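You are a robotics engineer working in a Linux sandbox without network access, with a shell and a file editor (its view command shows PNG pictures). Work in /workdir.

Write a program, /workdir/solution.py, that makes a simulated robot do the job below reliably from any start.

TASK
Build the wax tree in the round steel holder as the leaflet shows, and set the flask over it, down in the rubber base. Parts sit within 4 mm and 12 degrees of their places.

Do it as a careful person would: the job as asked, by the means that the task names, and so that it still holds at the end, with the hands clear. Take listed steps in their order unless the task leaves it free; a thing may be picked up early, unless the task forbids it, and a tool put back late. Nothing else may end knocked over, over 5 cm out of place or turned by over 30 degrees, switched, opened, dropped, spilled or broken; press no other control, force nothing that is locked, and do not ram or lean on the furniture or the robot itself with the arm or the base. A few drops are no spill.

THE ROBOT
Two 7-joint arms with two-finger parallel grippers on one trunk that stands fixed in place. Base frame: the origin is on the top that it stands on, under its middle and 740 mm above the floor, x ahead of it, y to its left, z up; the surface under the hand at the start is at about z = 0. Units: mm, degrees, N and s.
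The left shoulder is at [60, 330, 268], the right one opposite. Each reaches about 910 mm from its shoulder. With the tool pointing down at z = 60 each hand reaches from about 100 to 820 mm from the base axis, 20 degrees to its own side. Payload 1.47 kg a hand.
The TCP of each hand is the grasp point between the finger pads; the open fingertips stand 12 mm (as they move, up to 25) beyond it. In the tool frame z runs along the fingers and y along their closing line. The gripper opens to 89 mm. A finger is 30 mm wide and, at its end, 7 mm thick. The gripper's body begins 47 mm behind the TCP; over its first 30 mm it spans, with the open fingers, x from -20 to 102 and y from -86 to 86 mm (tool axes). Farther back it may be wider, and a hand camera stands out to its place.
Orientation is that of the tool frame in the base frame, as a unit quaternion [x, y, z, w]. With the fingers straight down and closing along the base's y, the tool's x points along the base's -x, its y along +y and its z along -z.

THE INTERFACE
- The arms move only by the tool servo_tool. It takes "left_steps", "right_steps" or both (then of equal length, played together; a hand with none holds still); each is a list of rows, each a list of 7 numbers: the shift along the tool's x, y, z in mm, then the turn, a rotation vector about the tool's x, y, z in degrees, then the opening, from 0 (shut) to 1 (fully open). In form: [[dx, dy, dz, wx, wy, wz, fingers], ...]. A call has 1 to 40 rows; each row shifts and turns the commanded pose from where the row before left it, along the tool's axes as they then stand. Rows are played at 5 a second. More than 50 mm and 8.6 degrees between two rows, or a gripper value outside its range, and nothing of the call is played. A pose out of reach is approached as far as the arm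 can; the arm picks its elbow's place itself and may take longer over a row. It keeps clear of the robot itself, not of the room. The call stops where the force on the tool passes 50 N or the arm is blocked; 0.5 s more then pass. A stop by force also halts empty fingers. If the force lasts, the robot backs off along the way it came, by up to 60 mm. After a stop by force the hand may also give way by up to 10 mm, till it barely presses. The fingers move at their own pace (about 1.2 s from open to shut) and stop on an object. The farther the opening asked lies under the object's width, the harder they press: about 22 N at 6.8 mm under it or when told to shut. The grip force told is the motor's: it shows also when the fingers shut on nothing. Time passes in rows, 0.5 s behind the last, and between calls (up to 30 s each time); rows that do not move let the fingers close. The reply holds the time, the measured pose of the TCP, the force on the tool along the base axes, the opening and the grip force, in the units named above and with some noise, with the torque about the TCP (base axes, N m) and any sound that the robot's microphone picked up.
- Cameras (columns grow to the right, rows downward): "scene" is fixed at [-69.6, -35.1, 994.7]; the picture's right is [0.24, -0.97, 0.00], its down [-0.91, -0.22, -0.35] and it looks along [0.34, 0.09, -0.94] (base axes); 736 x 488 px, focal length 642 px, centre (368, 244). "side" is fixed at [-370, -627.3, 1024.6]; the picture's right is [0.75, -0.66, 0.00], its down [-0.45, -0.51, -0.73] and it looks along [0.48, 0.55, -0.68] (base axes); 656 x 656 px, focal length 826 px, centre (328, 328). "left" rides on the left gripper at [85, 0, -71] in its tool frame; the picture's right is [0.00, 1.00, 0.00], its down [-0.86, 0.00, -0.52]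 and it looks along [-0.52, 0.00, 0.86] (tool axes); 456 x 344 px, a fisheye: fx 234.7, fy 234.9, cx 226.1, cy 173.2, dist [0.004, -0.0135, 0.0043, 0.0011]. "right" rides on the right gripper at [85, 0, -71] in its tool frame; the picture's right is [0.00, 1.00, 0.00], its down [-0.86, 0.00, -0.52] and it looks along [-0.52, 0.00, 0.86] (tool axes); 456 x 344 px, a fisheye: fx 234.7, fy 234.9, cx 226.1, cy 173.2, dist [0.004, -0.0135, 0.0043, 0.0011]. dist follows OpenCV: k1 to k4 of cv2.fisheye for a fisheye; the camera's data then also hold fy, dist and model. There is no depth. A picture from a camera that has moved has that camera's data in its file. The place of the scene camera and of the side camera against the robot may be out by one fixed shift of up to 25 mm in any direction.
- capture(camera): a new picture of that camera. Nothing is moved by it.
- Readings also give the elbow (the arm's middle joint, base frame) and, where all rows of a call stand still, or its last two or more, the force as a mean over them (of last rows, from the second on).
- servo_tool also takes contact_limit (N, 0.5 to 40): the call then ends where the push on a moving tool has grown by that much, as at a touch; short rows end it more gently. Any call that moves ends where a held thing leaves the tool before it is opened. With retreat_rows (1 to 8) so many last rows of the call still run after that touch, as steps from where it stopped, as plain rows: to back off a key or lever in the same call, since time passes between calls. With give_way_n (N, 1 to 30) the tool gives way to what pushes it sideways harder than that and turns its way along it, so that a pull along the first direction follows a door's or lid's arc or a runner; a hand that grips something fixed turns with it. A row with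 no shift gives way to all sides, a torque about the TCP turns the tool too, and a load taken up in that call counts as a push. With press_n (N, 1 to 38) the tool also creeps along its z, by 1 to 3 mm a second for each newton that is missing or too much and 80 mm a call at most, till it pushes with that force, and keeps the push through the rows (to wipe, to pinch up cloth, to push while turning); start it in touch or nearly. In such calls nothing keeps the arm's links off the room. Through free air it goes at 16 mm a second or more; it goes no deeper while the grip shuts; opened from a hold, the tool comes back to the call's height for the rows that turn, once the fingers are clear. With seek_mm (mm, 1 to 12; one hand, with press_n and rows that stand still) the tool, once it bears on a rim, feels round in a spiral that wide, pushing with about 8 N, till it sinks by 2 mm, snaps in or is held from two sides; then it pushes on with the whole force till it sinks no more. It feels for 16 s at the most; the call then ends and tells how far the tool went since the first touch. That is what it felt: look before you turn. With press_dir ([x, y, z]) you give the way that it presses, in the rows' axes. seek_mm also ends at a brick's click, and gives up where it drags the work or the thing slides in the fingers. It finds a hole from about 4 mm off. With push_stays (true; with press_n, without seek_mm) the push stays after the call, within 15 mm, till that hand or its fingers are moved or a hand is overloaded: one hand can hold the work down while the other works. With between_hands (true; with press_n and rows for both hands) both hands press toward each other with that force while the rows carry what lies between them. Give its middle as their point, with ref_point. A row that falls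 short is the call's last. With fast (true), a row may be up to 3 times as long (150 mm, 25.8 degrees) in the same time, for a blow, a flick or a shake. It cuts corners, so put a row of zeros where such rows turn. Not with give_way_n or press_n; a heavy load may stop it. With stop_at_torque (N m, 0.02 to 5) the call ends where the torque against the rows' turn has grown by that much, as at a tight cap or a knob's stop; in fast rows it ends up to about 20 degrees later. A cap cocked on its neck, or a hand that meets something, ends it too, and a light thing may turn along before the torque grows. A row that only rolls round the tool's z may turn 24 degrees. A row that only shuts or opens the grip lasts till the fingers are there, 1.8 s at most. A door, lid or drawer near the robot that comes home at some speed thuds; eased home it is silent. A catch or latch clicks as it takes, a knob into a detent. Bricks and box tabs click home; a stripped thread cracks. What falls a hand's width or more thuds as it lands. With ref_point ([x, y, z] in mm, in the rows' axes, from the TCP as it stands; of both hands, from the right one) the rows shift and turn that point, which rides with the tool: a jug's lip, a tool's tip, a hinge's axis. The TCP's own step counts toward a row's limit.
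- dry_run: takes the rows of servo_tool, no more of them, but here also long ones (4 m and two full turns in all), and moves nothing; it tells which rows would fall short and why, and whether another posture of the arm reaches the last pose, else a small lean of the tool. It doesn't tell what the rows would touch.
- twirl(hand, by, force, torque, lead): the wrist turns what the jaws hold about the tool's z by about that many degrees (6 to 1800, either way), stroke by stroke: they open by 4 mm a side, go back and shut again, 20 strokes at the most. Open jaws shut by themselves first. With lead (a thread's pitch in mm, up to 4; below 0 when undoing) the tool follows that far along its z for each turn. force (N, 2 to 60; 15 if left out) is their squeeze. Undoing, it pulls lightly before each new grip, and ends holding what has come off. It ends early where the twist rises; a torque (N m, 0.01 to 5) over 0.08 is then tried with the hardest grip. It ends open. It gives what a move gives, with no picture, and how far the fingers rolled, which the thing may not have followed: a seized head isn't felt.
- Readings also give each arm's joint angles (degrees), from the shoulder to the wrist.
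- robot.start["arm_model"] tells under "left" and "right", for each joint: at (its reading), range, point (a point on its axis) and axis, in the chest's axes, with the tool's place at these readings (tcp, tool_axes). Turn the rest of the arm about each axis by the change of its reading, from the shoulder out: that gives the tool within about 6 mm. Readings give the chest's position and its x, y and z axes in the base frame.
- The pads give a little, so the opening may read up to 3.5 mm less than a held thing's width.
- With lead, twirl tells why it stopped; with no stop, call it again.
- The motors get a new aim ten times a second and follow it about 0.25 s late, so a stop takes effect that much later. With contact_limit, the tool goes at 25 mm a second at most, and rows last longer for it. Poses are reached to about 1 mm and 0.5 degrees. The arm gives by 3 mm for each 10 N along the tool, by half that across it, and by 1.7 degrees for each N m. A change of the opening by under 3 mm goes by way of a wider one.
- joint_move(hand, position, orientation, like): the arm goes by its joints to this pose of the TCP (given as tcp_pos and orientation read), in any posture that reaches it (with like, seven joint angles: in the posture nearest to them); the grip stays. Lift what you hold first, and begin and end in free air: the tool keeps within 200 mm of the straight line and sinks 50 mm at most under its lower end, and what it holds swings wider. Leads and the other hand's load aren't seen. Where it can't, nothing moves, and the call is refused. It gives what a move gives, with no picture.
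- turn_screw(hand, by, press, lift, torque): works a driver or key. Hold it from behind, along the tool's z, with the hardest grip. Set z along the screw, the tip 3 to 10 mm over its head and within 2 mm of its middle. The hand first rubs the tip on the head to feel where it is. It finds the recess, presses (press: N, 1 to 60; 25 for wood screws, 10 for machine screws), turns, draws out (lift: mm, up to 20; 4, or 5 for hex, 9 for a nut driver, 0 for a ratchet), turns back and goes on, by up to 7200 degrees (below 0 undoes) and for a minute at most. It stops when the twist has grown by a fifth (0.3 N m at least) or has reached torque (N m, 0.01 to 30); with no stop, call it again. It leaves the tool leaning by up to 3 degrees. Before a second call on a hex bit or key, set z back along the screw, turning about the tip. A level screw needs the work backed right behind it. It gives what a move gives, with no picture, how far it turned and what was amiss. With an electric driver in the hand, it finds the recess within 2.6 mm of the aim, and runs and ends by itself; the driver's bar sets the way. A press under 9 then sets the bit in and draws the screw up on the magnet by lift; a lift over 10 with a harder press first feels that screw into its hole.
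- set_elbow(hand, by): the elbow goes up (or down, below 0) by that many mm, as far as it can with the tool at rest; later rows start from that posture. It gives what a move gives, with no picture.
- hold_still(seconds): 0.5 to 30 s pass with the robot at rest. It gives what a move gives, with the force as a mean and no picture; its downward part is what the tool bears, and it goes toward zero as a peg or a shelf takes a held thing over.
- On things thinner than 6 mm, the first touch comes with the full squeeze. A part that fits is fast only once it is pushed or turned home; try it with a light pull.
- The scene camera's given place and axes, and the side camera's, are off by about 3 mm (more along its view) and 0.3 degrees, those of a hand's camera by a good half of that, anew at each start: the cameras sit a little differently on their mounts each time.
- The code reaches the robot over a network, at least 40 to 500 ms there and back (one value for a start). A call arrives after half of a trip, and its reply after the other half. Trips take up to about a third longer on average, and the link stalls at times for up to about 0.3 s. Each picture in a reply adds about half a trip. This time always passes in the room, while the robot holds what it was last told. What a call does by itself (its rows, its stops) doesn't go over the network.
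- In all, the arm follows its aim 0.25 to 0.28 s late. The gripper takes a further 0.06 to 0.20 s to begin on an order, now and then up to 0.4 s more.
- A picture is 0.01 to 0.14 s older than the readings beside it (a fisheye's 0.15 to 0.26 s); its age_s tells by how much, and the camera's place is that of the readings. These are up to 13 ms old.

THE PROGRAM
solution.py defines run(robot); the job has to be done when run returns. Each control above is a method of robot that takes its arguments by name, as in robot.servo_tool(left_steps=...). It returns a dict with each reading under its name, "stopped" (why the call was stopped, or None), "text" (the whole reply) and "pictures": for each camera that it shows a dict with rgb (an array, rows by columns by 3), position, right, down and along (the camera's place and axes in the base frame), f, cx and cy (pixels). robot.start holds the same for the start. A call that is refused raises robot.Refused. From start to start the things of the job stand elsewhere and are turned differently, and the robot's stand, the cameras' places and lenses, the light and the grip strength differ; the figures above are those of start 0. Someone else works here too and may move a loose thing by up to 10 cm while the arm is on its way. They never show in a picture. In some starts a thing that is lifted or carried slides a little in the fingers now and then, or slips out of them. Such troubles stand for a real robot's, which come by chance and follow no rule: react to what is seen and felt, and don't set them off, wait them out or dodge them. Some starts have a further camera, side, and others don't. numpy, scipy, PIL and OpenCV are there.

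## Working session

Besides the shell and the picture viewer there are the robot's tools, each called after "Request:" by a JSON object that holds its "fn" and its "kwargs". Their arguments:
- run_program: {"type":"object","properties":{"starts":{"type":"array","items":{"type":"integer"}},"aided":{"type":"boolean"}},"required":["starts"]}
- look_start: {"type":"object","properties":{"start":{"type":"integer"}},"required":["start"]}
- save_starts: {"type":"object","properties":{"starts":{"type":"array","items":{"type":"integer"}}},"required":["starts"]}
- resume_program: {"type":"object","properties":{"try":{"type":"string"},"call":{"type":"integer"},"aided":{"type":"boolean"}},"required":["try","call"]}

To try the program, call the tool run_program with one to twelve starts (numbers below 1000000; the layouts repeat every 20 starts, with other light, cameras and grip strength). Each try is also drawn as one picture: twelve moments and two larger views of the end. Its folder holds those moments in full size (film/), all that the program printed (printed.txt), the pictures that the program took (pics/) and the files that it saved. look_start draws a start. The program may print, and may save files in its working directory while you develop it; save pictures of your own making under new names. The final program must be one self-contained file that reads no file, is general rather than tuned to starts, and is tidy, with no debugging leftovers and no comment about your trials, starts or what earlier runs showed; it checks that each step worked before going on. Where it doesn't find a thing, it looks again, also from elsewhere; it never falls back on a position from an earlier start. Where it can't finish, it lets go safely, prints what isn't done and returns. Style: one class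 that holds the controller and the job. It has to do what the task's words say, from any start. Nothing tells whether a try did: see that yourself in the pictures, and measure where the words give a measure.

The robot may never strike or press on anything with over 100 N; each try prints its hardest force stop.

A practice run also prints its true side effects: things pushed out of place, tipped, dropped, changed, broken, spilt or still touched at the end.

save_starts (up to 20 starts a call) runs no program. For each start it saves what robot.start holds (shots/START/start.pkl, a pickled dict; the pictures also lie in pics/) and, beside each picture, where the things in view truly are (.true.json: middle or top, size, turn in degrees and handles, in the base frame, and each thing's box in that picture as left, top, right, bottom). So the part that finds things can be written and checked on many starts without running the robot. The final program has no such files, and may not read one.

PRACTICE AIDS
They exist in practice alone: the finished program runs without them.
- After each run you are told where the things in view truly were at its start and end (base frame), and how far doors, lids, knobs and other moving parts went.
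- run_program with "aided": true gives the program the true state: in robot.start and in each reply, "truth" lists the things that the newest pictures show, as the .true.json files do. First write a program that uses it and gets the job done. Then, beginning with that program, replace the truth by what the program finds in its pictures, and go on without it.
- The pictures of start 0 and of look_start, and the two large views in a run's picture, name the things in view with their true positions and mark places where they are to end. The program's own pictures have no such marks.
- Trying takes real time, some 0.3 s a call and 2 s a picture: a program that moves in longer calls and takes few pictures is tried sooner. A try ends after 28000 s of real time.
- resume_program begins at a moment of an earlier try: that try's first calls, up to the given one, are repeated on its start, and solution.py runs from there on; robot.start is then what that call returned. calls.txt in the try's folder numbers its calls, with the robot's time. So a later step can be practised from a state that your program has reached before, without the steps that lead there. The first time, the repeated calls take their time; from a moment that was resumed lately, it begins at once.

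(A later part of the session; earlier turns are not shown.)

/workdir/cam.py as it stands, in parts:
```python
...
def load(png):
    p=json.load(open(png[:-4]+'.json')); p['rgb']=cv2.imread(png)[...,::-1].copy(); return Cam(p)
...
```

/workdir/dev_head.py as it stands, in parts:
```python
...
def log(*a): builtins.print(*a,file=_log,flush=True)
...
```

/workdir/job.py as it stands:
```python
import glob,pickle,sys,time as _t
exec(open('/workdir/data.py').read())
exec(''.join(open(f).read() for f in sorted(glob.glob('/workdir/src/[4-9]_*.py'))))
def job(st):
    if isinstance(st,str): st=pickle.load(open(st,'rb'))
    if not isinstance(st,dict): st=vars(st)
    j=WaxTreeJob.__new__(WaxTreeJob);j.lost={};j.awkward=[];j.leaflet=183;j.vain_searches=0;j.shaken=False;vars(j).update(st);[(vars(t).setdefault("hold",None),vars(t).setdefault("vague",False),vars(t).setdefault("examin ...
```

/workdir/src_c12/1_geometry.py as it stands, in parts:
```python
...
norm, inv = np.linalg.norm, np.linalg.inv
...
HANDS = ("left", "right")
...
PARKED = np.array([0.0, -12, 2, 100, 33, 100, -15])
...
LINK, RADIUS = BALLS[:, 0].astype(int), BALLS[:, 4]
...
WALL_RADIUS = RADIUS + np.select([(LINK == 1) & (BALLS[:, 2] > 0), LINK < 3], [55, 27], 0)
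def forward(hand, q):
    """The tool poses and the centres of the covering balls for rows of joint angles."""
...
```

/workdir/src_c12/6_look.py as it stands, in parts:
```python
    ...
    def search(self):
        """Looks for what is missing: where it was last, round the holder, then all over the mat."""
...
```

```bash
cd /workdir && sed -n 945,972p runs/035_start303/log.txt | cut -c1-190; echo; sed -n 474,492p runs/035_start304/log.txt | cut -c1-190; echo;  sed -n 545,568p runs/035_start304/log.txt | cut -c1-190; echo; sed -n 815,838p runs/035_start317/log.txt | cut -c1-190
```

```text
   #698 1025s joint l [128.9 230.5  87. ] F [-0.1  0.3 -0.5] w 50.4 [ 48 -33  44 170   2  71 146]  
   #700 capture left
   !dry left hand would fall short: row 3, 4, 5, 6 (row 3: the arm would meet the robot's body; short by 9.0 mm and 0.0 degrees; no clear posture reaches the last pose from here; it does wit
SETBACK #701 signet 5 the left arm cannot reach down there 
PICK #702 left signet[136.6 249.9   4.2] y-22 t85 s0.94 tilt 40 cost 300 hold 30 rack
   JM 0 5.1 cpu 4.3
   #703 1033s joint l [128.8 230.3  87. ] F [0.2 1.1 1. ] w 50.4 [ 48 -33  44 170   2  71 147]  
   #705 capture left
   !dry left hand would fall short: row 3, 4, 5, 6 (row 3: the arm would meet the robot's body; short by 9.0 mm and 0.0 degrees; no clear posture reaches the last pose from here; it does wit
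SETBACK #706 signet 5 the left arm cannot reach down there 
EXAMINE #707 signet[136.7 249.8   4.2] y-23 t85 s0.94
   !REFUSED joint_move it found no way th left [165. 215. 162.] [ 10.5 -61.5  34.2 164.8  23.5  87.4 151.5]
   JM 19 2.6 cpu 1.3
   #708 1038s joint l [145.8 226.5 122.7] F [ 0.9  0.1 -0.8] w 50.4 [ 29 -47  39 167  13  79 149]  
   !REFUSED joint_move it found no way th left [165. 215. 162.] [ 10.5 -61.5  34.2 164.8  23.5  87.4 151.5]
   !REFUSED joint_move it found no way th left [154. 222. 141.] [ 19.9 -54.3  36.8 166.   18.3  83.3 150.3]
   #709 1039s servo l [153.4 221.  141.4] F [-0.6  0.5 -0.7] w 50.4 L  
   #710 1041s set_e l [153.5 220.7 140.7] F [-1.3 -0.9  0.1] w 50.4 L  
   !REFUSED joint_move it found no way th left [165. 215. 162.] [ 10.5 -61.5  34.2 164.8  23.5  87.4 151.5]
   !LEANT #711 ['the left forearm leant on something, up to 44 N']
   #711 1042s servo l [154.5 221.3 140.9] F [ 0.3 -0.2 -0.6] w 50.4 L stopped in row 1 (left hand): the arm was blocked (forearm on something outside); the commanded pose is now the measured
   !LEANT #712 ['the left forearm leant on something, up to 38 N']
   #712 1043s set_e l [156.  222.  141.1] F [-0.1 -1.4 -0.3] w 50.4 L stopped (left hand): the arm was blocked (forearm on something outside); the commanded pose is now the measured one 
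   JM 43 3.8 cpu 2.1
   !LEANT #713 ['the left forearm leant on something, up to 16 N']
   #713 1046s joint l [188.3 152.5 213.8] F [-0.4  0.6  0. ] w 50.4 [ 20 -41  23 150  18  86 114]  
   JM 43 1.8 cpu 0.0
   #714 1048s joint l [254.7 117.6 293.5] F [-0.3  0.4 -0.3] w 50.4 [ 14 -31  16 133  23  90  71]  

   #353 540s servo l [161.1 132.7  48.9] F [ 0.3  1.1 -0.7] w 22.9 L5  
 LETGO foot [143.1 143.6   6.7] off [-0.6 -1.1 -2.3]
   #354 542s servo l [161.1 132.6  48.8] F [-0.3 -0.6  0.3] w 28.9 L  
   #355 544s servo l [162.3 133.9 104.1] F [ 1.  -0.3 -0.6] w 28.9 L  
   #356 545s servo l [162.2 133.8 103.8] F [-0.5  0.   0.6] w 50.1 L  
   #358 capture left
PICK #358 left signet[143.3 143.6  33.3] y-120 t0 s0.95 tilt 0 cost 131 hold 0 seat
   JM 27 4.7 cpu 3.3
   #359 551s joint l [315.   95.2 256.8] F [0.1 0.3 0.1] w 50.1 [ 23 -13   5 127  23  84  -1]  
   JM 27 1.6 cpu 0.0
   #360 552s joint l [424.4 176.8 440.4] F [ 0.3  0.  -0.1] w 50.1 [  1 -12   1 100  33 100 -15]  
   JM 48 1.8 cpu 0.0
   #361 554s joint l [391.8  33.5 639.4] F [0.2 0.  0.8] w 50.1 [  3 -33   9 115  81  68   9]  
   JM 32 2.5 cpu 0.0
   !LEANT #362 ['the left forearm leant on something, up to 79 N']
   #362 557s joint l [358.1  42.7 736.3] F [ 0.1 -0.7 -0.3] w 50.1 [ 16 -42   9 121 113  42  11] !DEV like [  5 -54  17 130 130  35  32] stopped (left hand): the arm was blocked (forearm on 
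SETBACK #362 signet 2 the left arm was stopped on its way 
PICK #363 right signet[143.3 143.6  33.3] y-120 t0 s0.95 tilt 0 cost 161 hold 0 seat
   JM 28 2.8 cpu 1.4

PICK #403 left signet[221.3 246.3   4.2] y79 t85 s0.94 tilt 30 cost 24 hold 40 aside
   JM 59 32.3 cpu 33.1
   #404 639s joint l [222.  246.8  85.4] F [0.1 0.2 1.4] w 50.1 [ 12 -16  10 159   8  67   4]  
   #406 capture left
 -lost #406 signet[338.8 211.9   4.2] y81 t85 s0.96
 +new #406 signet[209.8 162.2  22.4] y74 t93 s0.70L
   #408 642s servo l [221.8 246.1  85.2] F [0.6 1.  0.3] w 29.1 L  
   #409 644s servo l [222.  244.1  49.2] F [ 0.3 -0.7  0. ] w 29.1 L4  
   #410 645s servo l [222.2 242.9  49.1] F [0.8 0.6 0. ] w 29.1 L  
   #411 647s servo l [223.7 242.7  30.4] F [-0.2  0.6  0.5] w 29.1 L3  
   #412 649s servo l [223.8 242.7  30.5] F [ 0.1 -0.3 -0.7] w 22.7 L  
   #413 651s servo l [221.3 241.8  86.7] F [ 0.4  0.1 -0.2] w 22.7 L  
 got w 22.7 (23.2) signet[221.7 243.3   4.2] y79 t85 s0.98
   JM 74 5.4 cpu 3.2
   #414 656s joint l [180.9 202.9 125.1] F [-0.3 -0.6  0.2] w 22.7 [ 54 -27  27 163 -16  74  78]  
   JM 12 1.1 cpu 0.0
   #415 657s joint l [185.8 288.8 115.7] F [ 0.  -0.4  0.2] w 22.7 [ 60 -14  30 169 -27  83  72]  
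   JM 32 2.4 cpu 0.0
   !LEANT #416 ['the left upper arm leant on something, up to 108 N']
   #416 660s joint l [170.  197.   99.6] F [ 0.7  0.6 -0.4] w 22.7 [ 78 -25  26 172 -30  69 104] !DEV like [ 96 -21  30 171 -38  66 150] stopped (left hand): the arm was blocked (upper arm o
SETBACK #416 signet 3 the left arm was stopped on its way 
   JM 45 2.8 cpu 1.1
   #418 664s joint l [117.9 144.7  94.9] F [-0.6  0.1 -0.9] w 22.7 [ 93 -21  33 172 -37  66 149]  
 INSERT #418 rack left yaw 90 lean 55

   JM 66 6.8 cpu 4.5
   #582 988s joint r [167.6 189.3 268.7] F [-0.3 -1.  -0.7] w 50.0 [ 11  15  65 105   8  63 -19]  
   JM 25 2.2 cpu 0.0
   #583 990s joint r [293.4 111.4 101.6] F [-0.6  0.8 -0.2] w 50.0 [  8  27  50 118   2  48 -44]  
   JM 26 1.6 cpu 0.0
   #584 992s joint r [432.6 -39.8 234.4] F [-1.   0.  -0.4] w 50.0 [  4   7  26 109  18  74 -29]  
   JM 26 2.2 cpu 0.0
   #585 994s joint r [ 424.7 -176.7  439.8] F [-0.1 -0.8 -0.5] w 50.0 [  0 -12   2 100  33 100 -15]  
   JM 77 2.7 cpu 0.3
   #586 997s joint l [303.6 200.5 169.1] F [ 0.  -0.5  0.7] w 49.9 [-14   5  38 125   3  94 -92]  
   JM 76 2.5 cpu 0.0
   #587 999s joint l [183.3 267.7  78.1] F [0.4 0.  0.7] w 49.9 [ -31   24   77  150  -28   88 -169]  
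   #589 capture left
   #591 1003s servo l [183.4 267.6  78.1] F [-1.  -0.5  1.3] w 29.1 L  
   #592 1005s servo l [173.6 286.6  46. ] F [ 0.5 -0.9  0.3] w 29.1 L4  
   #593 1006s servo l [174.8 286.7  46. ] F [-0.6 -0.4  0.3] w 29.1 L  
   #594 1008s servo l [174.6 285.7  27.6] F [ 0.5 -0.5 -0.2] w 29.1 L3  
   #595 1010s servo l [174.5 285.8  27.6] F [0.6 0.3 0.1] w 22.8 L  
   !LEANT #596 ['the left forearm leant on something, up to 19 N']
   #596 1012s servo l [175.8 286.5  73. ] F [-0.3  0.6  0. ] w 22.8 L stopped in row 6 (left hand): the arm was blocked (forearm on something outside); the commanded pose is now the measured
   #597 1013s set_e l [175.7 286.7  72.9] F [ 0.2 -0.7  1.2] w 22.8 L  
 got w 22.8 (23.2) signet[169.3 297.6   4.2] y26 t85 s0.94
   !REFUSED joint_move it found no way th left [295. 219. 157.] [-19.5   7.4  42.2 126.8   0.7  94.2 -90.6]
   JM 37 2.5 cpu 0.7
```

```bash
cd /workdir && cat > t88.py <<'E'
exec(open('/workdir/job.py').read())
import re
np.set_printoptions(precision=0,suppress=True,linewidth=220)
n=0;D=[]
for f in sorted(glob.glob('runs/03[0-5]*/log.txt')):
    L=open(f).read();m=re.search(r'holder\[\s*(\S+)\s+(\S+)',L)
    if not m: continue
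    hy=float(m[2])
    for l in L.split('\n'):
        m=re.search(r'#(\d+) \d+s joint (.) .* w \S+ \[([-\d ]+)\]( !DEV like \[([-\d ]+)\])?',l)
        if m:
            n+=1
            if m[4]:
                h='left' if m[2]=='l' else 'right'
                q=np.array(m[3].split(),float);k=np.array(m[5].split(),float)
                C=forward('left',np.array([q,k]))[1]
                g=(hy+553-C[:,LINK>0,1]-WALL_RADIUS[LINK>0]).min(1)
                print(f[5:-8],m[1],m[2],k,q,'gap',g[::-1] if h=='left' else '',forward(h,k)[0][0,:3,3],'stopped' in l)
print(n)
E
python t88.py | tail -50
```

```text
035_start303 1045 l [-27.   1.  81. 124.  -2.  55. -16.] [  3.   1.  51. 124.  -1.  55. -17.] gap [77. 78.] [334. -40. 187.] False
035_start303 1081 r [ 57. -56.  15. 126.   8.  52. 129.] [ 88. -52.   2. 125. -24.  56. 153.] gap  [117.  13. 583.] False
035_start303 1248 l [ 15.   1.  40. 121.   1.  54. -22.] [ 55.   1.   0. 121.   2.  54. -22.] gap [79. 80.] [334. -67. 205.] False
035_start304 362 l [  5. -54.  17. 130. 130.  35.  32.] [ 16. -42.   9. 121. 113.  42.  11.] gap [ 20. -11.] [347.  75. 715.] True
035_start304 416 l [ 96. -21.  30. 171. -38.  66. 150.] [ 78. -25.  26. 172. -30.  69. 104.] gap [3. 2.] [115. 140.  97.] True
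035_start304 510 r [-27.   3.  30. 113.  24.  90. -34.] [-11.   3.  14. 113.  24.  90. -35.] gap  [ 433. -210.  247.] False
035_start304 523 r [-88.  81. 169. 124. -37.  78. -76.] [-114.   76.  167.  126.  -13.   67.  -95.] gap  [ 262. -215.  606.] False
035_start304 710 l [ 67.   2.  -3. 129.  11.  54.  57.] [ 46.   2.  17. 128.  10.  54.  58.] gap [82. 81.] [221. -68. 142.] False
035_start304 1009 l [ 25.  -2.  38. 124.  11.  62.  56.] [ 41.  -2.  22. 124.  11.  62.  56.] gap [75. 74.] [227. -71. 194.] False
035_start306 112 l [ -31.    1.   58.  149.   61.   54. -144.] [  -3.    1.   30.  149.   62.   55. -144.] gap [ 98. 100.] [296.  54.  90.] False
035_start306 122 l [ 17.  -2.  17. 122.  38.  59. -45.] [  1.  -2.  32. 122.  39.  59. -45.] gap [109. 110.] [396. -24. 243.] False
035_start306 352 r [ -10.    0.   85.  133.  -13.   43. -110.] [   6.    0.   70.  133.  -14.   43. -109.] gap  [201.  99. 145.] False
035_start306 381 l [ 10.  -3.  28. 118.  19.  66.  83.] [ 28.  -2.  11. 118.  18.  66.  84.] gap [116. 115.] [381.  -0. 246.] False
035_start306 449 r [ 73.  -1. -11. 128.  19.  19.  29.] [ 92.  -1. -31. 129.  17.  19.  30.] gap  [325. 174. 256.] False
035_start306 576 r [ 69.   1. -12. 124.  18.  22.  84.] [ 44.   1.  13. 124.  17.  22.  84.] gap  [371. 161. 263.] False
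035_start306 651 r [ 78.   0.  -4. 121. -13.  84. -24.] [ 60.   0.  15. 121. -13.  84. -24.] gap  [209.  -5. 200.] False
035_start306 687 r [ 70.   2. -13. 124.  16.  21.  85.] [ 45.   2.  12. 124.  14.  21.  86.] gap  [374. 162. 256.] False
035_start306 1099 l [ 26.  -7.  27. 119.   1.  73.  62.] [ 36.  -6.  11. 108.   8.  67. 104.] gap [118. 116.] [310.  -4. 251.] True
035_start311 156 l [ 66.  -2. -12. 144.   0.  38. -88.] [ 44.  -2.  10. 143.   1.  38. -89.] gap [122. 124.] [288.  14.  93.] False
035_start311 249 l [ 76.  -1. -22. 132.  -2.  52. -88.] [ 41.  -1.  13. 132.  -1.  52. -89.] gap [117. 126.] [310.  -7. 145.] False
035_start311 326 r [ 35.  -2.   1. 114.  17.  73.  29.] [ 51.  -3. -14. 114.  16.  72.  29.] gap  [385. -17. 262.] False
035_start311 458 l [ 62.  -1.   9. 125.   1.  57.  18.] [ 43.  -1.  28. 125.   1.  57.  18.] gap [125. 126.] [203. -93. 186.] False
035_start311 499 l [ 60.  -1. -23. 142.  21.  70.  24.] [ 30.  -1.   7. 142.  22.  70.  23.] gap [112. 114.] [232. 107. 103.] False
035_start311 599 r [ 70.  -1. -32. 131.  -8.  58. -34.] [ 49.  -1. -11. 131.  -8.  58. -34.] gap  [ 390. -101.  146.] False
035_start311 966 r [ 75.   1. -39. 138.   1.  41.  96.] [ 41.   1.  -5. 138.   0.  41.  97.] gap  [398. -85. 107.] False
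035_start313 102 l [ 16.   2.  36. 133. -14.  50. -62.] [ 37.   2.  15. 133. -13.  50. -62.] gap [129. 131.] [342.  20. 124.] False
035_start313 252 l [  50.    1.  -25.  138. -134.  -61.   46.] [  25.    1.    0.  139. -134.  -60.   47.] gap [102. 100.] [204.  63. 196.] False
035_start313 363 l [ 54.   2.   0. 115.   1.  71. 155.] [ 35.   2.  19. 115.   0.  71. 155.] gap [132. 131.] [318. -31. 218.] False
035_start313 379 l [ 39.  -2.  -3. 117.  10.  90.  75.] [ 56.  -2. -20. 117.   9.  90.  76.] gap [109. 107.] [319.  89. 236.] False
035_start313 995 l [ 41.  -2.  17. 124.  -3.  68. -16.] [ 58.  -2.   0. 124.  -3.  68. -16.] gap [124. 123.] [285.  -8. 190.] False
035_start313 999 l [ 27.  -1.   0. 125.  -1.  61. -79.] [ 43.  -1. -15. 125.  -2.  61. -79.] gap [98. 99.] [444. 138. 182.] False
035_start313 1000 l [  -4.   -1.    1.  126.    0.   55. -142.] [  27.   -1.  -29.  126.   -1.   55. -142.] gap [62. 61.] [508. 353. 182.] False
035_start315 299 l [108.   1. -35. 144. -12.  79.  -9.] [ 65.   0.   7. 144. -12.  79.  -9.] gap [ 71. 128.] [167. 148.  98.] False
035_start315 329 l [ -7.   1.  71. 132. -30.  57. -62.] [ 14.   0.  50. 132. -29.  57. -62.] gap [128. 128.] [312.  -3. 147.] False
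035_start315 358 l [-18.  -2.   6. 102.  21.  98.  70.] [-35.  -2.  22. 101.  22.  98.  69.] gap [19. 15.] [462. 322. 338.] False
035_start315 441 l [ 97.   1. -25. 144. -12.  80. -10.] [ 62.   1.  10. 144. -12.  80. -10.] gap [ 89. 130.] [169. 154.  99.] False
035_start315 473 r [ 51.   1.   1. 134.   8.  48.  68.] [ 35.   1.  17. 133.   8.  48.  69.] gap  [303.  11. 123.] False
035_start315 487 r [ 48. -55. -41. 116.  65.  95.  21.] [ 32. -44. -39. 115.  75. 109.  16.] gap  [ 246. -253.  689.] False
035_start315 540 l [ 46.   3. -20. 115.  12.  61.  21.] [ 29.   3.  -4. 115.  11.  61.  22.] gap [110. 105.] [483.  83. 224.] False
035_start315 881 r [ 36.   1.   2. 110.  16.  73. -65.] [ 19.   1.  18. 110.  16.  73. -65.] gap  [391.   4. 266.] False
035_start317 138 r [  29.    2.  -21.  152. -107.  -41.   40.] [  10.    1.   -2.  152. -107.  -41.   41.] gap  [313. -84. 132.] False
035_start317 162 r [ -2.  -2.  41.  85.  16.  70. 146.] [ 22.  -2.  17.  85.  15.  69. 146.] gap  [451.  66. 498.] False
035_start317 330 l [ 53.   2.   3. 116.  -9.  68. 149.] [ 37.   2.  19. 116. -10.  68. 149.] gap [82. 81.] [339. -28. 215.] False
035_start317 343 l [ 37.  -2.   0. 118.   0.  86.  69.] [ 52.  -2. -15. 118.  -1.  86.  69.] gap [60. 59.] [349. 112. 225.] False
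035_start317 500 r [ 31. -72.  -3.  94.  17.  16. 144.] [-32. -54. -29.  88. 105.  66. 114.] gap  [ -19. -419.  995.] False
035_start317 610 l [ 10.  -1.  27. 116.  15.  64.  85.] [ 27.  -1.  10. 116.  14.  64.  85.] gap [66. 64.] [409.   6. 246.] True
035_start317 1230 l [ 82.   1. -28. 123.   0.  56. -18.] [ 50.   0.   4. 124.   0.  56. -18.] gap [63. 78.] [332. -43. 187.] False
035_start317 1297 r [ 28.   0.  17. 125.  -2.  49.  35.] [ 10.   0.  35. 125.  -2.  49.  35.] gap  [402.   5. 191.] False
035_start317 1484 l [ 40.   1.   2. 112.   8.  70. 105.] [ 24.   1.  19. 111.   8.  70. 106.] gap [78. 79.] [388.  -4. 249.] False
6338
```

```bash
cd /workdir && sed -n 590,600p runs/035_start317/calls.txt | cut -c1-300; cat runs/035_start317/printed.txt | head -20; python - <<'E'
import pickle
d=pickle.load(open('/workdir/runs/035_start317/cap0589.pkl','rb'));print([k for k in d]);print(d['text'][:600])
E
grep -h "REFUSED" runs/035_start*/log.txt | awk '{print $2,$3,$4,$5,$6,$7,$8}' | sort | uniq -c
```

```text
590 1001.1 s dry_run
591 1002.9 s servo_tool
592 1005.1 s servo_tool
593 1006.0 s servo_tool
594 1008.2 s servo_tool
595 1009.7 s servo_tool
596 1011.7 s servo_tool
597 1012.9 s set_elbow
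598 1015.4 s joint_move
599 1017.1 s joint_move
600 1019.5 s joint_move
['stopped', 'text', 'taken', 'truth', 'pictures', 'extra']
taken
     11 joint_move it found no way th left
     13 joint_move it found no way th right
```

```bash
cd /workdir && cat > t89.py <<'E'
exec(open('/workdir/job.py').read())
np.set_printoptions(precision=0,suppress=True,linewidth=220)
for q in ([-31,24,77,150,-28,88,-169],[48,-33,44,170,2,71,146],[29,-47,39,167,13,79,149],[19.9,-54.3,36.8,166,18.3,83.3,150.3],[10.5,-61.5,34.2,164.8,23.5,87.4,151.5],[60,-14,30,169,-27,83,72],[96,-21,30,171,-38,66,150],[78,-25,26,172,-30,69,104],PARKED):
    T,C=forward('left',np.array(q,float));C=C[0];g=483-C[:,1]-WALL_RADIUS;k=[k for k in np.argsort(g) if LINK[k]][:3]
    print(q,[(int(i),round(g[i])) for i in k],'elbow',C[11],'wrist',C[20])
HIT,FREE=pickle.load(open('walls.pkl','rb'))
for run,n,hx,hy,q,t in HIT:
    C=forward('left',q)[1][0];g=hy+553-C[:,1]-WALL_RADIUS;k=[k for k in np.argsort(g) if LINK[k]][:3]
    print(run,n,round(hx),round(hy),q,t[8:18],[(int(i),round(g[i])) for i in k])
E
python t89.py
```

```text
[-31, 24, 77, 150, -28, 88, -169] [(12, 25), (9, 40), (10, 47)] elbow [197. 353. 531.] wrist [269. 125. 273.]
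[48, -33, 44, 170, 2, 71, 146] [(10, 5), (9, 5), (11, 7)] elbow [-53. 401. 534.] wrist [ 50. 146. 316.]
[29, -47, 39, 167, 13, 79, 149] [(12, 3), (10, 14), (9, 14)] elbow [-119.  392.  497.] wrist [107. 156. 369.]
[19.9, -54.3, 36.8, 166, 18.3, 83.3, 150.3] [(12, 7), (9, 28), (10, 30)] elbow [-151.  373.  473.] wrist [125. 172. 393.]
[10.5, -61.5, 34.2, 164.8, 23.5, 87.4, 151.5] [(12, 24), (9, 49), (10, 56)] elbow [-178.  344.  446.] wrist [137. 192. 418.]
[60, -14, 30, 169, -27, 83, 72] [(9, 40), (8, 51), (10, 53)] elbow [ 24. 341. 563.] wrist [ 61. 134. 281.]
[96, -21, 30, 171, -38, 66, 150] [(7, 2), (10, 12), (11, 13)] elbow [ 41. 395. 558.] wrist [-47. 181. 294.]
[78, -25, 26, 172, -30, 69, 104] [(10, 2), (11, 3), (9, 4)] elbow [ 21. 405. 553.] wrist [ 17. 158. 303.]
[  0. -12.   2. 100.  33. 100. -15.] [(12, 19), (13, 19), (14, 63)] elbow [ 50. 328. 565.] wrist [390. 316. 655.]
017_start14 460 337 -70 [ 26. -31.  -1. 136.  20.  54.  20.] (forearm o [(12, -22), (13, -14), (11, 31)]
019_start8 808 337 30 [129. -65. -15. 173. -12.  81.  16.] (upper arm [(11, -3), (10, 21), (7, 22)]
019_start8 813 337 30 [126. -64. -17. 170. -12.  82.  17.]  [(11, -8), (10, 17), (7, 23)]
023_start18 309 337 -70 [102. -28.   4. 172. -42.  66. -32.]  [(7, -17), (11, -12), (10, -10)]
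023_start18 330 337 -70 [102. -25.   3. 170. -39.  68. -32.]  [(7, -12), (10, 2), (11, 2)]
023_start18 332 337 -70 [108. -28.   4. 172. -42.  66. -34.]  [(7, -24), (11, -10), (10, -8)]
023_start18 334 337 -70 [109. -27.   4. 172. -42.  66. -35.] (upper arm [(7, -23), (11, -5), (6, -4)]
023_start18 336 337 -70 [105. -28.   2. 169. -38.  69. -34.] (upper arm [(7, -20), (11, -11), (10, -9)]
023_start3 375 337 -70 [ 25. -38.  16. 153.  -7.  38.  76.] (forearm o [(12, -9), (13, 21), (10, 30)]
023_start3 424 337 -70 [ 30. -36.  16. 156. -14.  35.  84.] (forearm o [(12, -11), (10, 24), (13, 24)]
023_start3 473 337 -70 [ 50. -29.  10. 155. -36.  53. 127.] (forearm o [(12, -8), (10, 9), (11, 9)]
023_start5 246 237 -70 [ 62. -31.  32. 167. -12.  76. -27.] (upper arm [(11, -9), (10, -8), (9, -4)]
027_start17 523 337 -70 [ -42.   33.   84.  153.  -34.   92. -158.]  [(12, -21), (11, 7), (10, 8)]
027_start17 525 337 -70 [ -43.   32.   85.  152.  -33.   91. -155.] (forearm o [(12, -21), (11, 7), (10, 9)]
027_start17 527 337 -70 [ -43.   31.   86.  152.  -32.   91. -154.]  [(12, -17), (11, 11), (10, 12)]
027_start17 529 337 -70 [ -44.   31.   87.  152.  -32.   91. -153.] (forearm o [(12, -19), (11, 9), (10, 10)]
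027_start17 531 337 -70 [ -45.   30.   88.  152.  -31.   90. -152.]  [(12, -18), (11, 10), (10, 11)]
027_start18 613 337 -70 [  28.  -61.   44.  158. -122.    8.  -64.] (forearm o [(12, -15), (11, -2), (10, 0)]
027_start18 615 337 -70 [  23.  -61.   32.  147. -100.   13.  -51.] (forearm o [(12, -20), (13, 7), (11, 12)]
030_start203 413 337 -70 [ 30. -37.  16. 156. -15.  35.  86.] (forearm o [(12, -13), (13, 21), (10, 22)]
035_start304 362 237 -70 [ 16. -42.   9. 121. 113.  42.  11.] (forearm o [(12, -11), (13, -9), (11, 42)]
035_start304 416 237 -70 [ 78. -25.  26. 172. -30.  69. 104.] (upper arm [(10, 2), (11, 3), (9, 4)]
```

```bash
cd /workdir && cat > t90.py <<'E'
exec(open('/workdir/job.py').read())
import re
np.set_printoptions(precision=0,suppress=True,linewidth=220)
# last left joint posture before each servo sequence, near-wall layouts
for f in sorted(glob.glob('runs/03[0-5]*/log.txt')):
    L=open(f).read();m=re.search(r'holder\[\s*(\S+)\s+(\S+)',L)
    if not m or float(m[2])>-50: continue
    hy=float(m[2]);last=None;out=[];n=0
    for l in L.split('\n'):
        m=re.search(r'#(\d+) \d+s joint l .* w \S+ \[([-\d ]+)\]',l)
        if m: last=(m[1],np.array(m[2].split(),float))
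        elif re.search(r'servo l .*L[34]',l) and last:
            q=last[1];T,C=forward('left',q);g=(hy+553-C[:,LINK>0,1]-WALL_RADIUS[LINK>0]).min(1)[0];n+=1
            if g<50: out.append('   %s %s gap %.0f tcp %s'%(last[0],q,g,T[0,:3,3]))
            last=None
    print(f[5:-8],n,len(out));print('\n'.join(out)) if out else 0
E
python t90.py | cut -c1-120 | head -120
```

```text
030_start200 38 6
   931 [-32.  30.  82. 150.  36.  -3.  94.] gap 19 tcp [333. -45.  89.]
   1229 [ 44. -13.   0. 152.  20.  63.  30.] gap 32 tcp [199. 107. 108.]
   1282 [ 80.  36. -90. 150.  29.  89. 156.] gap 30 tcp [205. 342.  83.]
   1417 [ 59. -21.   0. 159.   0.  42.  52.] gap 13 tcp [218.  67. 111.]
   1525 [ 16. -50.  31. 173.  28.  56.  15.] gap 13 tcp [226. 186. 110.]
   1649 [   8.   -4.    0.  129.    0.   54. -132.] gap 22 tcp [493. 269. 186.]
030_start202 12 4
   115 [ 30. -20.   2. 162.   1.  76.   0.] gap 7 tcp [169. 260.  98.]
   236 [ 55. -18.   5. 155.   2.  43.  59.] gap 31 tcp [224.  49. 118.]
   710 [ 20.   9. -24. 137.  63.  43.  58.] gap 28 tcp [508. 270.  87.]
   737 [  -6.   12.   30.  133.    6.   76. -165.] gap 40 tcp [294. 182.  83.]
030_start203 27 10
   225 [ 50. -21.  -2. 157.  -1.  43. -40.] gap 3 tcp [272.  93. 122.]
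   304 [  2.  11.  20. 131.  13.  80.  18.] gap 45 tcp [295. 169. 100.]
   319 [ 14. -38.  27. 167.  21.  50. -67.] gap 25 tcp [262. 174. 115.]
   483 [ 47.  -9. -14. 160. -67.  52. 146.] gap 26 tcp [374. 279.  84.]
   718 [ 27. -28.  19. 162.  12.  46.  34.] gap 16 tcp [262. 131. 116.]
   1040 [106.  46. -77. 145.  -1.  14.  76.] gap 24 tcp [511. 233.  90.]
   1056 [106.  29. -36. 137.   2. -24.  16.] gap 24 tcp [ 278. -205.   95.]
   1249 [  41.  -13.    3.  152.    1.   41. -133.] gap 35 tcp [308.  91. 111.]
   1351 [ 15. -31.  12. 166.   9.  45.  22.] gap 9 tcp [300. 214. 109.]
   1637 [  5.   3.   0. 122.   0.  56.  32.] gap 23 tcp [523. 290. 177.]
030_start214 39 7
   1274 [ -12.    0.   33.  138.    0.   42. -125.] gap 42 tcp [448. 181. 112.]
   1318 [ 41. -13.  -1. 152.   0.  41.  49.] gap 28 tcp [323. 108. 111.]
   1373 [  35.  -19.    1.  157.    1.   41. -133.] gap 9 tcp [320. 141. 114.]
   1481 [  7. -37.  11. 169.   9.  47.  18.] gap 15 tcp [302. 259. 114.]
   1579 [  1.   5.  15. 140.  30.  72.  28.] gap 36 tcp [293. 150.  96.]
   1592 [ 28. -26.  15. 162.  10.  43. -27.] gap 13 tcp [277. 135. 112.]
   1770 [  -9.  -25.    5.  149.    2.   55. -110.] gap 29 tcp [390. 353. 182.]
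035_start302 22 6
   123 [ 31. -20.   1. 162.   0.  76.   0.] gap 5 tcp [170. 263.  98.]
   218 [ 55. -18.   5. 155.   2.  43.  59.] gap 31 tcp [224.  49. 118.]
   473 [ 91.  24. -21. 114.  -8.  86. 161.] gap 48 tcp [224.  23.  98.]
   548 [ 20.   9. -23. 137.  64.  43.  58.] gap 30 tcp [508. 261.  88.]
   606 [ 59. -18.   1. 155.   0.  42.  58.] gap 28 tcp [226.  45. 120.]
   707 [ 49. -17.   4. 156.   2.  41. -95.] gap 28 tcp [255.  72. 109.]
035_start303 29 8
   288 [ 21. -31.  25. 163.  17.  47.   0.] gap 24 tcp [261. 137. 117.]
   366 [ 22. -30.  23. 162.  16.  46.  31.] gap 22 tcp [270. 132. 122.]
   588 [  -6.  -15.   17.  161.    2.   30. -136.] gap 37 tcp [379. 284.  80.]
   636 [ -3.   7.  20. 136.  10.  81.  12.] gap 35 tcp [279. 214. 101.]
   651 [ 10. -45.  24. 171.  21.  54. 104.] gap 22 tcp [257. 214. 115.]
   865 [ 60. -16.   2. 155.   1.  42. -95.] gap 35 tcp [212.  43. 108.]
   951 [  43.  -14.    1.  153.    0.   41. -134.] gap 29 tcp [305.  95. 111.]
   1023 [ 24. -26.  10. 163.   6.  43.  31.] gap 7 tcp [299. 175. 108.]
035_start304 27 11
   105 [ -16.   62.   69.  122.    1.   51. -114.] gap 34 tcp [ 215. -102.   88.]
   266 [-28.  44. 118. 155. 134. -58.   6.] gap 19 tcp [144. 141. 118.]
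   334 [ 46. -16.   6. 154.  12.  68.  13.] gap 33 tcp [167. 135. 108.]
   404 [ 12. -16.  10. 159.   8.  67.   4.] gap 26 tcp [221. 246.  85.]
   418 [ 93. -21.  33. 172. -37.  66. 149.] gap 7 tcp [123. 150.  95.]
   482 [ 26. -19.   8. 165. -21.  70. -17.] gap 18 tcp [220. 322.  88.]
   559 [ 20. -35.  37. 160.  27.  74.   4.] gap 39 tcp [141. 147. 120.]
   607 [ -24.   18.   53.  129.  -17.   77. -171.] gap 19 tcp [341. 206.  85.]
   669 [ 33. -30.  24. 160.  20.  71.   9.] gap 16 tcp [141. 146. 120.]
   771 [-35.  25. 113. 148. -32.  47.  82.] gap 34 tcp [129. -21. 110.]
   1014 [  0. -38.   8. 158.   6.  60. -50.] gap 25 tcp [330. 289. 179.]
035_start317 33 9
   231 [ 39. -29.  27. 165.   3.  61. -30.] gap 22 tcp [173. 174.  92.]
   279 [  31.  -28.   10.  163.    7.   45. -145.] gap -1 tcp [275. 148. 115.]
   523 [ 49. -15.   1. 152.   0.  42.  51.] gap 31 tcp [283.  66. 122.]
   587 [ -31.   24.   77.  150.  -28.   88. -169.] gap 25 tcp [183. 267.  76.]
   881 [ 31. -28.  10. 162.   7.  45.  34.] gap -1 tcp [280. 143. 122.]
   1129 [  39.  -14.    2.  153.    1.   41. -137.] gap 28 tcp [316. 107. 111.]
   1204 [  24.  -25.    6.  162.    4.   43. -150.] gap 2 tcp [312. 187. 111.]
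   1459 [ -6. -42.   7. 173.   6.  49.  21.] gap 40 tcp [288. 332. 107.]
   1513 [  -4.  -22.    9.  146.    4.   55. -152.] gap 30 tcp [405. 298. 185.]
```

```bash
cd /workdir && cat > t91.py <<'E'
exec(open('/workdir/job.py').read())
import re,os
np.set_printoptions(precision=0,suppress=True,linewidth=220)
R=[]
for f in sorted(glob.glob('runs/0[23]*/log.txt')):
    d=os.path.dirname(f);ev={'l':[],'r':[]}
    for l in open(f):
        m=re.search(r'#(\d+) \d+s joint (.) .* w \S+ \[([-\d ]+)\]',l)
        if m: ev[m[2]].append((int(m[1]),np.array(m[3].split(),float)))
        m=re.search(r'#(\d+) \d+s (servo|set_e) (.)',l)
        if m: ev[m[3]].append((int(m[1]),None))
    seen=set()
    for s in sorted(glob.glob(d+'/state*.pkl')):
        n=int(s[-8:-4])
        try: rd=pickle.load(open(s,'rb'))['readings']
        except Exception: continue
        for h in HANDS:
            e=[x for x in ev[h[0]] if x[0]<=n]
            js=[k for k,x in enumerate(e) if x[1] is not None]
            if not js or len(e)-js[-1]<4 or (h,js[-1]) in seen: continue
            seen.add((h,js[-1]));a=e[js[-1]][1];b=np.array(rd[h+'_joint angles'])
            T,C=forward('left',np.array([a,b]))
            out=(C[:,LINK>0,1]+WALL_RADIUS[LINK>0]).max(1)
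            R.append((f[5:-8],n,h[0],a,b,out[1]-out[0],out[0],T[0,:3,3],len(e)-js[-1]))
pickle.dump(R,open('drift.pkl','wb'))
D=np.array([r[5] for r in R]);print(len(D),np.percentile(D,[1,10,50,75,90,95,99,100]))
for r in sorted(R,key=lambda r:-r[5])[:45]: print(r[0],r[1],r[2],r[3],r[4],'drift %.0f out %.0f'%r[5:7],r[7],r[8])
E
python t91.py
```

```text
2089 [-11.  -2.  -0.   1.   2.   3.   7.  56.]
027_start18 846 r [  93.    8.  -23.  147.  -35.  -15. -152.] [ 130.   12.  -51.  148.   -4.  -12. -162.] drift 56 out 438 [ 164. -168.  124.] 8
027_start18 1027 r [  73.    9.   -8.  143.  -57.  -16. -140.] [  89.    8.  -19.  147.  -36.  -15. -152.] drift 27 out 405 [ 165. -169.  126.] 8
027_start17 522 l [ -34.   30.   80.  150.  -31.   91. -164.] [ -40.   34.   83.  153.  -35.   92. -161.] drift 26 out 475 [179. 268.  77.] 6
035_start317 597 l [ -31.   24.   77.  150.  -28.   88. -169.] [ -39.   27.   82.  154.  -32.   88. -166.] drift 24 out 458 [183. 267.  76.] 8
035_start313 712 l [ 53. -45.  38. 169.  18.  79. -26.] [ 69. -43.  21. 172.   9.  77. -16.] drift 22 out 528 [ 77. 211. 106.] 7
027_start12 621 l [ 23.   2.   0. 159.  14. -11.  -9.] [  3.   2.   8. 158. -29. -11.  19.] drift 20 out 434 [470. 188.  83.] 8
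030_start214 1065 l [ 41.  17.  18. 128.  -4.  86.   3.] [ 39.   6.  18. 138.  -4.  84.  -0.] drift 16 out 380 [194. 113.  85.] 8
030_start214 1139 l [ 41.  17.  18. 128.  -5.  86.   3.] [ 38.   7.  18. 138.  -4.  84.  -1.] drift 15 out 380 [198. 115.  85.] 8
030_start214 1102 l [ 41.  17.  18. 128.  -4.  86.   3.] [ 39.   8.  18. 137.  -4.  84.  -0.] drift 14 out 380 [194. 113.  85.] 8
027_start13 631 l [ 70. -25.   7. 164.   3.  76.  -2.] [ 70. -28.   8. 167.   4.  77.  -2.] drift 13 out 477 [ 87. 205. 102.] 9
035_start311 947 l [ 94. -35.  13. 168.   2.  74. -13.] [ 94. -38.  14. 171.   3.  74. -14.] drift 13 out 532 [ 40. 199. 106.] 10
029_start112 268 l [ 31. -54.  32. 173.  30.  60.   5.] [ 35. -52.  27. 173.  25.  58.  12.] drift 13 out 512 [174. 148. 117.] 7
027_start18 719 l [ 25. -38.  37. 162.  15.  72. 152.] [ 30. -41.  37. 164.  13.  71. 143.] drift 12 out 457 [163. 178. 121.] 10
030_start214 1028 l [ 43.  16.  16. 127.  -4.  88.   3.] [ 40.   8.  16. 135.  -5.  85.  -2.] drift 12 out 381 [198. 113.  96.] 9
030_start214 1178 l [ 39.  17.  20. 128.  -5.  86.   4.] [ 37.   9.  20. 137.  -5.  85.  -1.] drift 12 out 381 [197. 114.  86.] 8
027_start18 975 l [  0. -31.  67. 150.  13.  80. 149.] [  7. -33.  66. 152.  11.  78. 142.] drift 12 out 405 [163. 166. 122.] 9
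030_start207 380 l [-37.  24.  60. 153.  -1. -20. -33.] [-40.  25.  61. 152.  -5. -18. -33.] drift 11 out 505 [481.  93.  83.] 6
030_start214 1779 l [  -9.  -25.    5.  149.    2.   55. -110.] [  -8.  -24.    3.  148.    1.   56. -115.] drift 9 out 454 [390. 353. 182.] 7
027_start19 948 l [ 23. -35.  59. 163.  18.  76. 150.] [ 26. -38.  57. 166.  20.  76. 148.] drift 8 out 445 [112. 210.  89.] 6
030_start200 753 r [ 70.  40. -23.  94. -21.  46.  98.] [ 75.  35. -24. 102. -24.  45. 100.] drift 8 out 401 [517. -99.  78.] 10
029_start105 259 r [ 66. -22.   1. 158. -31.  46. -72.] [ 66. -24.   1. 161. -32.  43. -77.] drift 8 out 467 [242.  68. 130.] 6
029_start119 603 l [ 67. -21.  11. 164.  -3.  72.  -9.] [ 66. -24.  11. 167.  -2.  73. -10.] drift 7 out 464 [112. 207.  88.] 11
029_start119 626 r [  69.   20.    3.  135.  -52.  -16. -148.] [  74.   22.    1.  133.  -48.  -15. -149.] drift 7 out 399 [ 118. -214.   91.] 8
023_start16 165 l [ 68.   4. -10. 176.   7. -44.   9.] [ 73.   7. -15. 177.   6. -48.  11.] drift 7 out 397 [284.  28.  90.] 6
035_start303 1143 r [ 39.  17.  -2. 121.   0.  42. -22.] [ 35.  13.  -2. 125.   1.  42. -27.] drift 7 out 381 [459.  31.  83.] 9
035_start311 325 r [ 66.   7.   5. 128.  -1.  45.  70.] [ 71.   7.  -0. 128.   0.  45.  72.] drift 7 out 394 [ 211. -106.  118.] 7
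027_start1 784 r [-25.  24.  84. 159.   0. -13. 139.] [-31.  24.  90. 159.   2. -11. 138.] drift 7 out 436 [228. -84. 102.] 29
035_start304 899 r [ 71.   4.   5. 134.  -1.  43. -86.] [ 75.   4.   0. 134.   0.  43. -85.] drift 7 out 402 [165. -88. 106.] 8
030_start209 305 l [ 76.   2.  -7. 144. -36.  70. 150.] [ 80.   2. -11. 144. -36.  70. 151.] drift 7 out 410 [270. 124.  97.] 7
035_start306 447 r [104.  -1. -18. 177.  26. -36.  -3.] [108.  -1. -23. 177.  24. -37.  -3.] drift 7 out 457 [173.  -7.  83.] 7
027_start18 576 l [   9.   16.   25.  127.   17.   72. -153.] [   8.   14.   24.  130.   22.   70. -151.] drift 7 out 409 [292.  78.  85.] 6
029_start118 901 r [ 67.   3.   7. 134.   0.  43.  86.] [ 73.   3.   1. 134.  -0.  43.  88.] drift 7 out 399 [179. -88. 114.] 6
029_start112 951 l [ -27.  -43.   -7.  160.   -5.   62. -155.] [ -25.  -41.   -9.  159.   -7.   62. -162.] drift 7 out 538 [275. 475. 185.] 6
027_start13 447 r [  72.  -36.  -21.  174.  123.    2. -148.] [  73.  -37.  -24.  176.  137.   -1. -158.] drift 6 out 559 [247. 105. 105.] 8
030_start210 1450 l [41. 24.  3. 97.  4. 96.  8.] [ 39.  20.   2. 103.  10.  91.  15.] drift 6 out 370 [345.  30. 163.] 6
035_start302 132 l [ 31. -20.   1. 162.   0.  76.   0.] [ 30. -23.   1. 165.   1.  76.   0.] drift 6 out 478 [170. 263.  98.] 7
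035_start306 601 r [109.   8. -27. 164.  22. -33.  -1.] [113.   8. -30. 163.  23. -32.  -1.] drift 6 out 464 [202. -79.  95.] 19
030_start207 545 l [  9.  -2.   2. 178.   3. -36.   0.] [  2.  -1.   2. 178.  -7. -37.   1.] drift 6 out 456 [416. 272.  86.] 9
030_start214 1539 l [ 13.  23.  15. 110.   9.  78.  27.] [ 11.  22.  15. 110.  10.  78.  24.] drift 6 out 406 [401.  99. 101.] 6
027_start19 937 l [ 51. -23.  29. 164.   3.  73. -15.] [ 51. -26.  28. 167.   4.  73. -16.] drift 6 out 460 [109. 211.  89.] 10
030_start200 115 l [  61.   10.   13.  127.   -3.   44. -104.] [  65.   10.    9.  127.   -2.   44. -104.] drift 6 out 387 [ 189. -117.  104.] 6
030_start210 1437 l [ 21. -22.   4. 159.  -5.  80.  -8.] [ 20. -25.   3. 162.  -5.  80.  -7.] drift 6 out 476 [199. 292. 120.] 8
030_start210 1273 r [ 65.  26.  -9. 129.  50. -17. -26.] [ 69.  27. -12. 128.  53. -17. -26.] drift 6 out 393 [473. -77.  87.] 7
030_start210 472 l [-20. -73. -98. 179. -44.  59. -86.] [-17. -73. -97. 178. -43.  59. -87.] drift 6 out 571 [245. 396.  82.] 7
023_start16 1230 l [ 64. -29.  18. 175. -75.  29. -63.] [ 64. -30.  19. 176. -72.  29. -65.] drift 5 out 487 [187.  62.  96.] 17
```

```bash
cd /workdir && cat > t92.py <<'E'
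exec(open('/workdir/job.py').read())
np.set_printoptions(precision=0,suppress=True,linewidth=220)
R=pickle.load(open('drift.pkl','rb'))
def selfgap(q):
    C=forward('left',q)[1]
    i, j = np.nonzero((LINK - LINK[:, None] > 2) & (LINK[:, None] < 4))
    itself = norm(C[:, i] - C[:, j], axis=2) - RADIUS[i] - RADIUS[j] - 6 * (LINK[i] > 0) * (LINK[j] == 6)
    foot=itself[:,LINK[i]==0].min(1);arm=itself[:,LINK[i]>0].min(1)
    mast=(norm(C[:,LINK>3,:2],axis=2)-RADIUS[LINK>3]-30).min(1)
    return foot,arm,mast
A=np.array([r[3] for r in R]);D=np.array([r[5] for r in R]);F,M,S=selfgap(A)
for k in np.argsort(-D)[:22]: print(R[k][0],R[k][2],A[k],'drift %.0f foot %.0f arm %.0f mast %.0f'%(D[k],F[k],M[k],S[k]))
for name,V in (('foot',F),('arm',M),('mast',S)):
    for lo,hi in ((-99,15),(15,30),(30,45),(45,60),(60,90),(90,999)):
        s=(V>=lo)&(V<hi)
        if s.any(): print(name,lo,hi,s.sum(),np.percentile(D[s],[50,90,99,100]))
print(selfgap(np.array([[48,-33,44,170,2,71,146],[29,-47,39,167,13,79,149],[60,-14,30,169,-27,83,72],[96,-21,30,171,-38,66,150],[78,-25,26,172,-30,69,104],[5,-54,17,130,130,35,32],[3,-33,9,115,81,68,9]],float)))
E
python t92.py
```

```text
027_start18 r [  93.    8.  -23.  147.  -35.  -15. -152.] drift 56 foot 186 arm 122 mast 46
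027_start18 r [  73.    9.   -8.  143.  -57.  -16. -140.] drift 27 foot 199 arm 130 mast 63
027_start17 l [ -34.   30.   80.  150.  -31.   91. -164.] drift 26 foot 20 arm 29 mast 183
035_start317 l [ -31.   24.   77.  150.  -28.   88. -169.] drift 24 foot 24 arm 36 mast 180
035_start313 l [ 53. -45.  38. 169.  18.  79. -26.] drift 22 foot 19 arm 40 mast 24
027_start12 l [ 23.   2.   0. 159.  14. -11.  -9.] drift 20 foot 134 arm 98 mast 269
030_start214 l [ 41.  17.  18. 128.  -4.  86.   3.] drift 16 foot 147 arm 157 mast 129
030_start214 l [ 41.  17.  18. 128.  -5.  86.   3.] drift 15 foot 147 arm 157 mast 132
030_start214 l [ 41.  17.  18. 128.  -4.  86.   3.] drift 14 foot 147 arm 157 mast 129
027_start13 l [ 70. -25.   7. 164.   3.  76.  -2.] drift 13 foot 25 arm 84 mast 48
035_start311 l [ 94. -35.  13. 168.   2.  74. -13.] drift 13 foot 36 arm 73 mast 18
029_start112 l [ 31. -54.  32. 173.  30.  60.   5.] drift 13 foot 57 arm 37 mast 106
027_start18 l [ 25. -38.  37. 162.  15.  72. 152.] drift 12 foot 56 arm 59 mast 80
030_start214 l [ 43.  16.  16. 127.  -4.  88.   3.] drift 12 foot 148 arm 158 mast 132
030_start214 l [ 39.  17.  20. 128.  -5.  86.   4.] drift 12 foot 147 arm 157 mast 131
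027_start18 l [  0. -31.  67. 150.  13.  80. 149.] drift 12 foot 85 arm 36 mast 42
030_start207 l [-37.  24.  60. 153.  -1. -20. -33.] drift 11 foot 164 arm 59 mast 279
030_start214 l [  -9.  -25.    5.  149.    2.   55. -110.] drift 9 foot 179 arm 118 mast 299
027_start19 l [ 23. -35.  59. 163.  18.  76. 150.] drift 8 foot 27 arm 31 mast 26
030_start200 r [ 70.  40. -23.  94. -21.  46.  98.] drift 8 foot 211 arm 203 mast 208
029_start105 r [ 66. -22.   1. 158. -31.  46. -72.] drift 8 foot 143 arm 100 mast 63
029_start119 l [ 67. -21.  11. 164.  -3.  72.  -9.] drift 7 foot 30 arm 84 mast 39
foot -99 15 4 [-1.  2.  3.  3.]
foot 15 30 30 [ 2. 14. 26. 26.]
foot 30 45 35 [-0.  5. 11. 13.]
foot 45 60 36 [ 1.  2. 13. 13.]
foot 60 90 118 [-0.  3.  5. 12.]
foot 90 999 1866 [-0.  2.  7. 56.]
arm -99 15 6 [-1.  3.  4.  4.]
arm 15 30 24 [-1.  3. 22. 26.]
arm 30 45 39 [ 0.  9. 24. 24.]
arm 45 60 80 [ 0.  3. 11. 12.]
arm 60 90 260 [-0.  2.  7. 13.]
arm 90 999 1680 [-0.  2.  7. 56.]
mast -99 15 8 [-0.  1.  2.  2.]
mast 15 30 46 [ 0.  2. 18. 22.]
mast 30 45 84 [-0.  2.  8. 12.]
mast 45 60 89 [-1.  2. 19. 56.]
mast 60 90 198 [-1.  1.  8. 27.]
mast 90 999 1664 [-0.  2.  6. 26.]
(array([ 14.,  26.,  19.,  56.,  37., 211., 211.]), array([ 29.,  44.,  50.,  36.,  41., 153., 177.]), array([ 16.,  75.,  26.,  53.,  33., 159., 234.]))
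```

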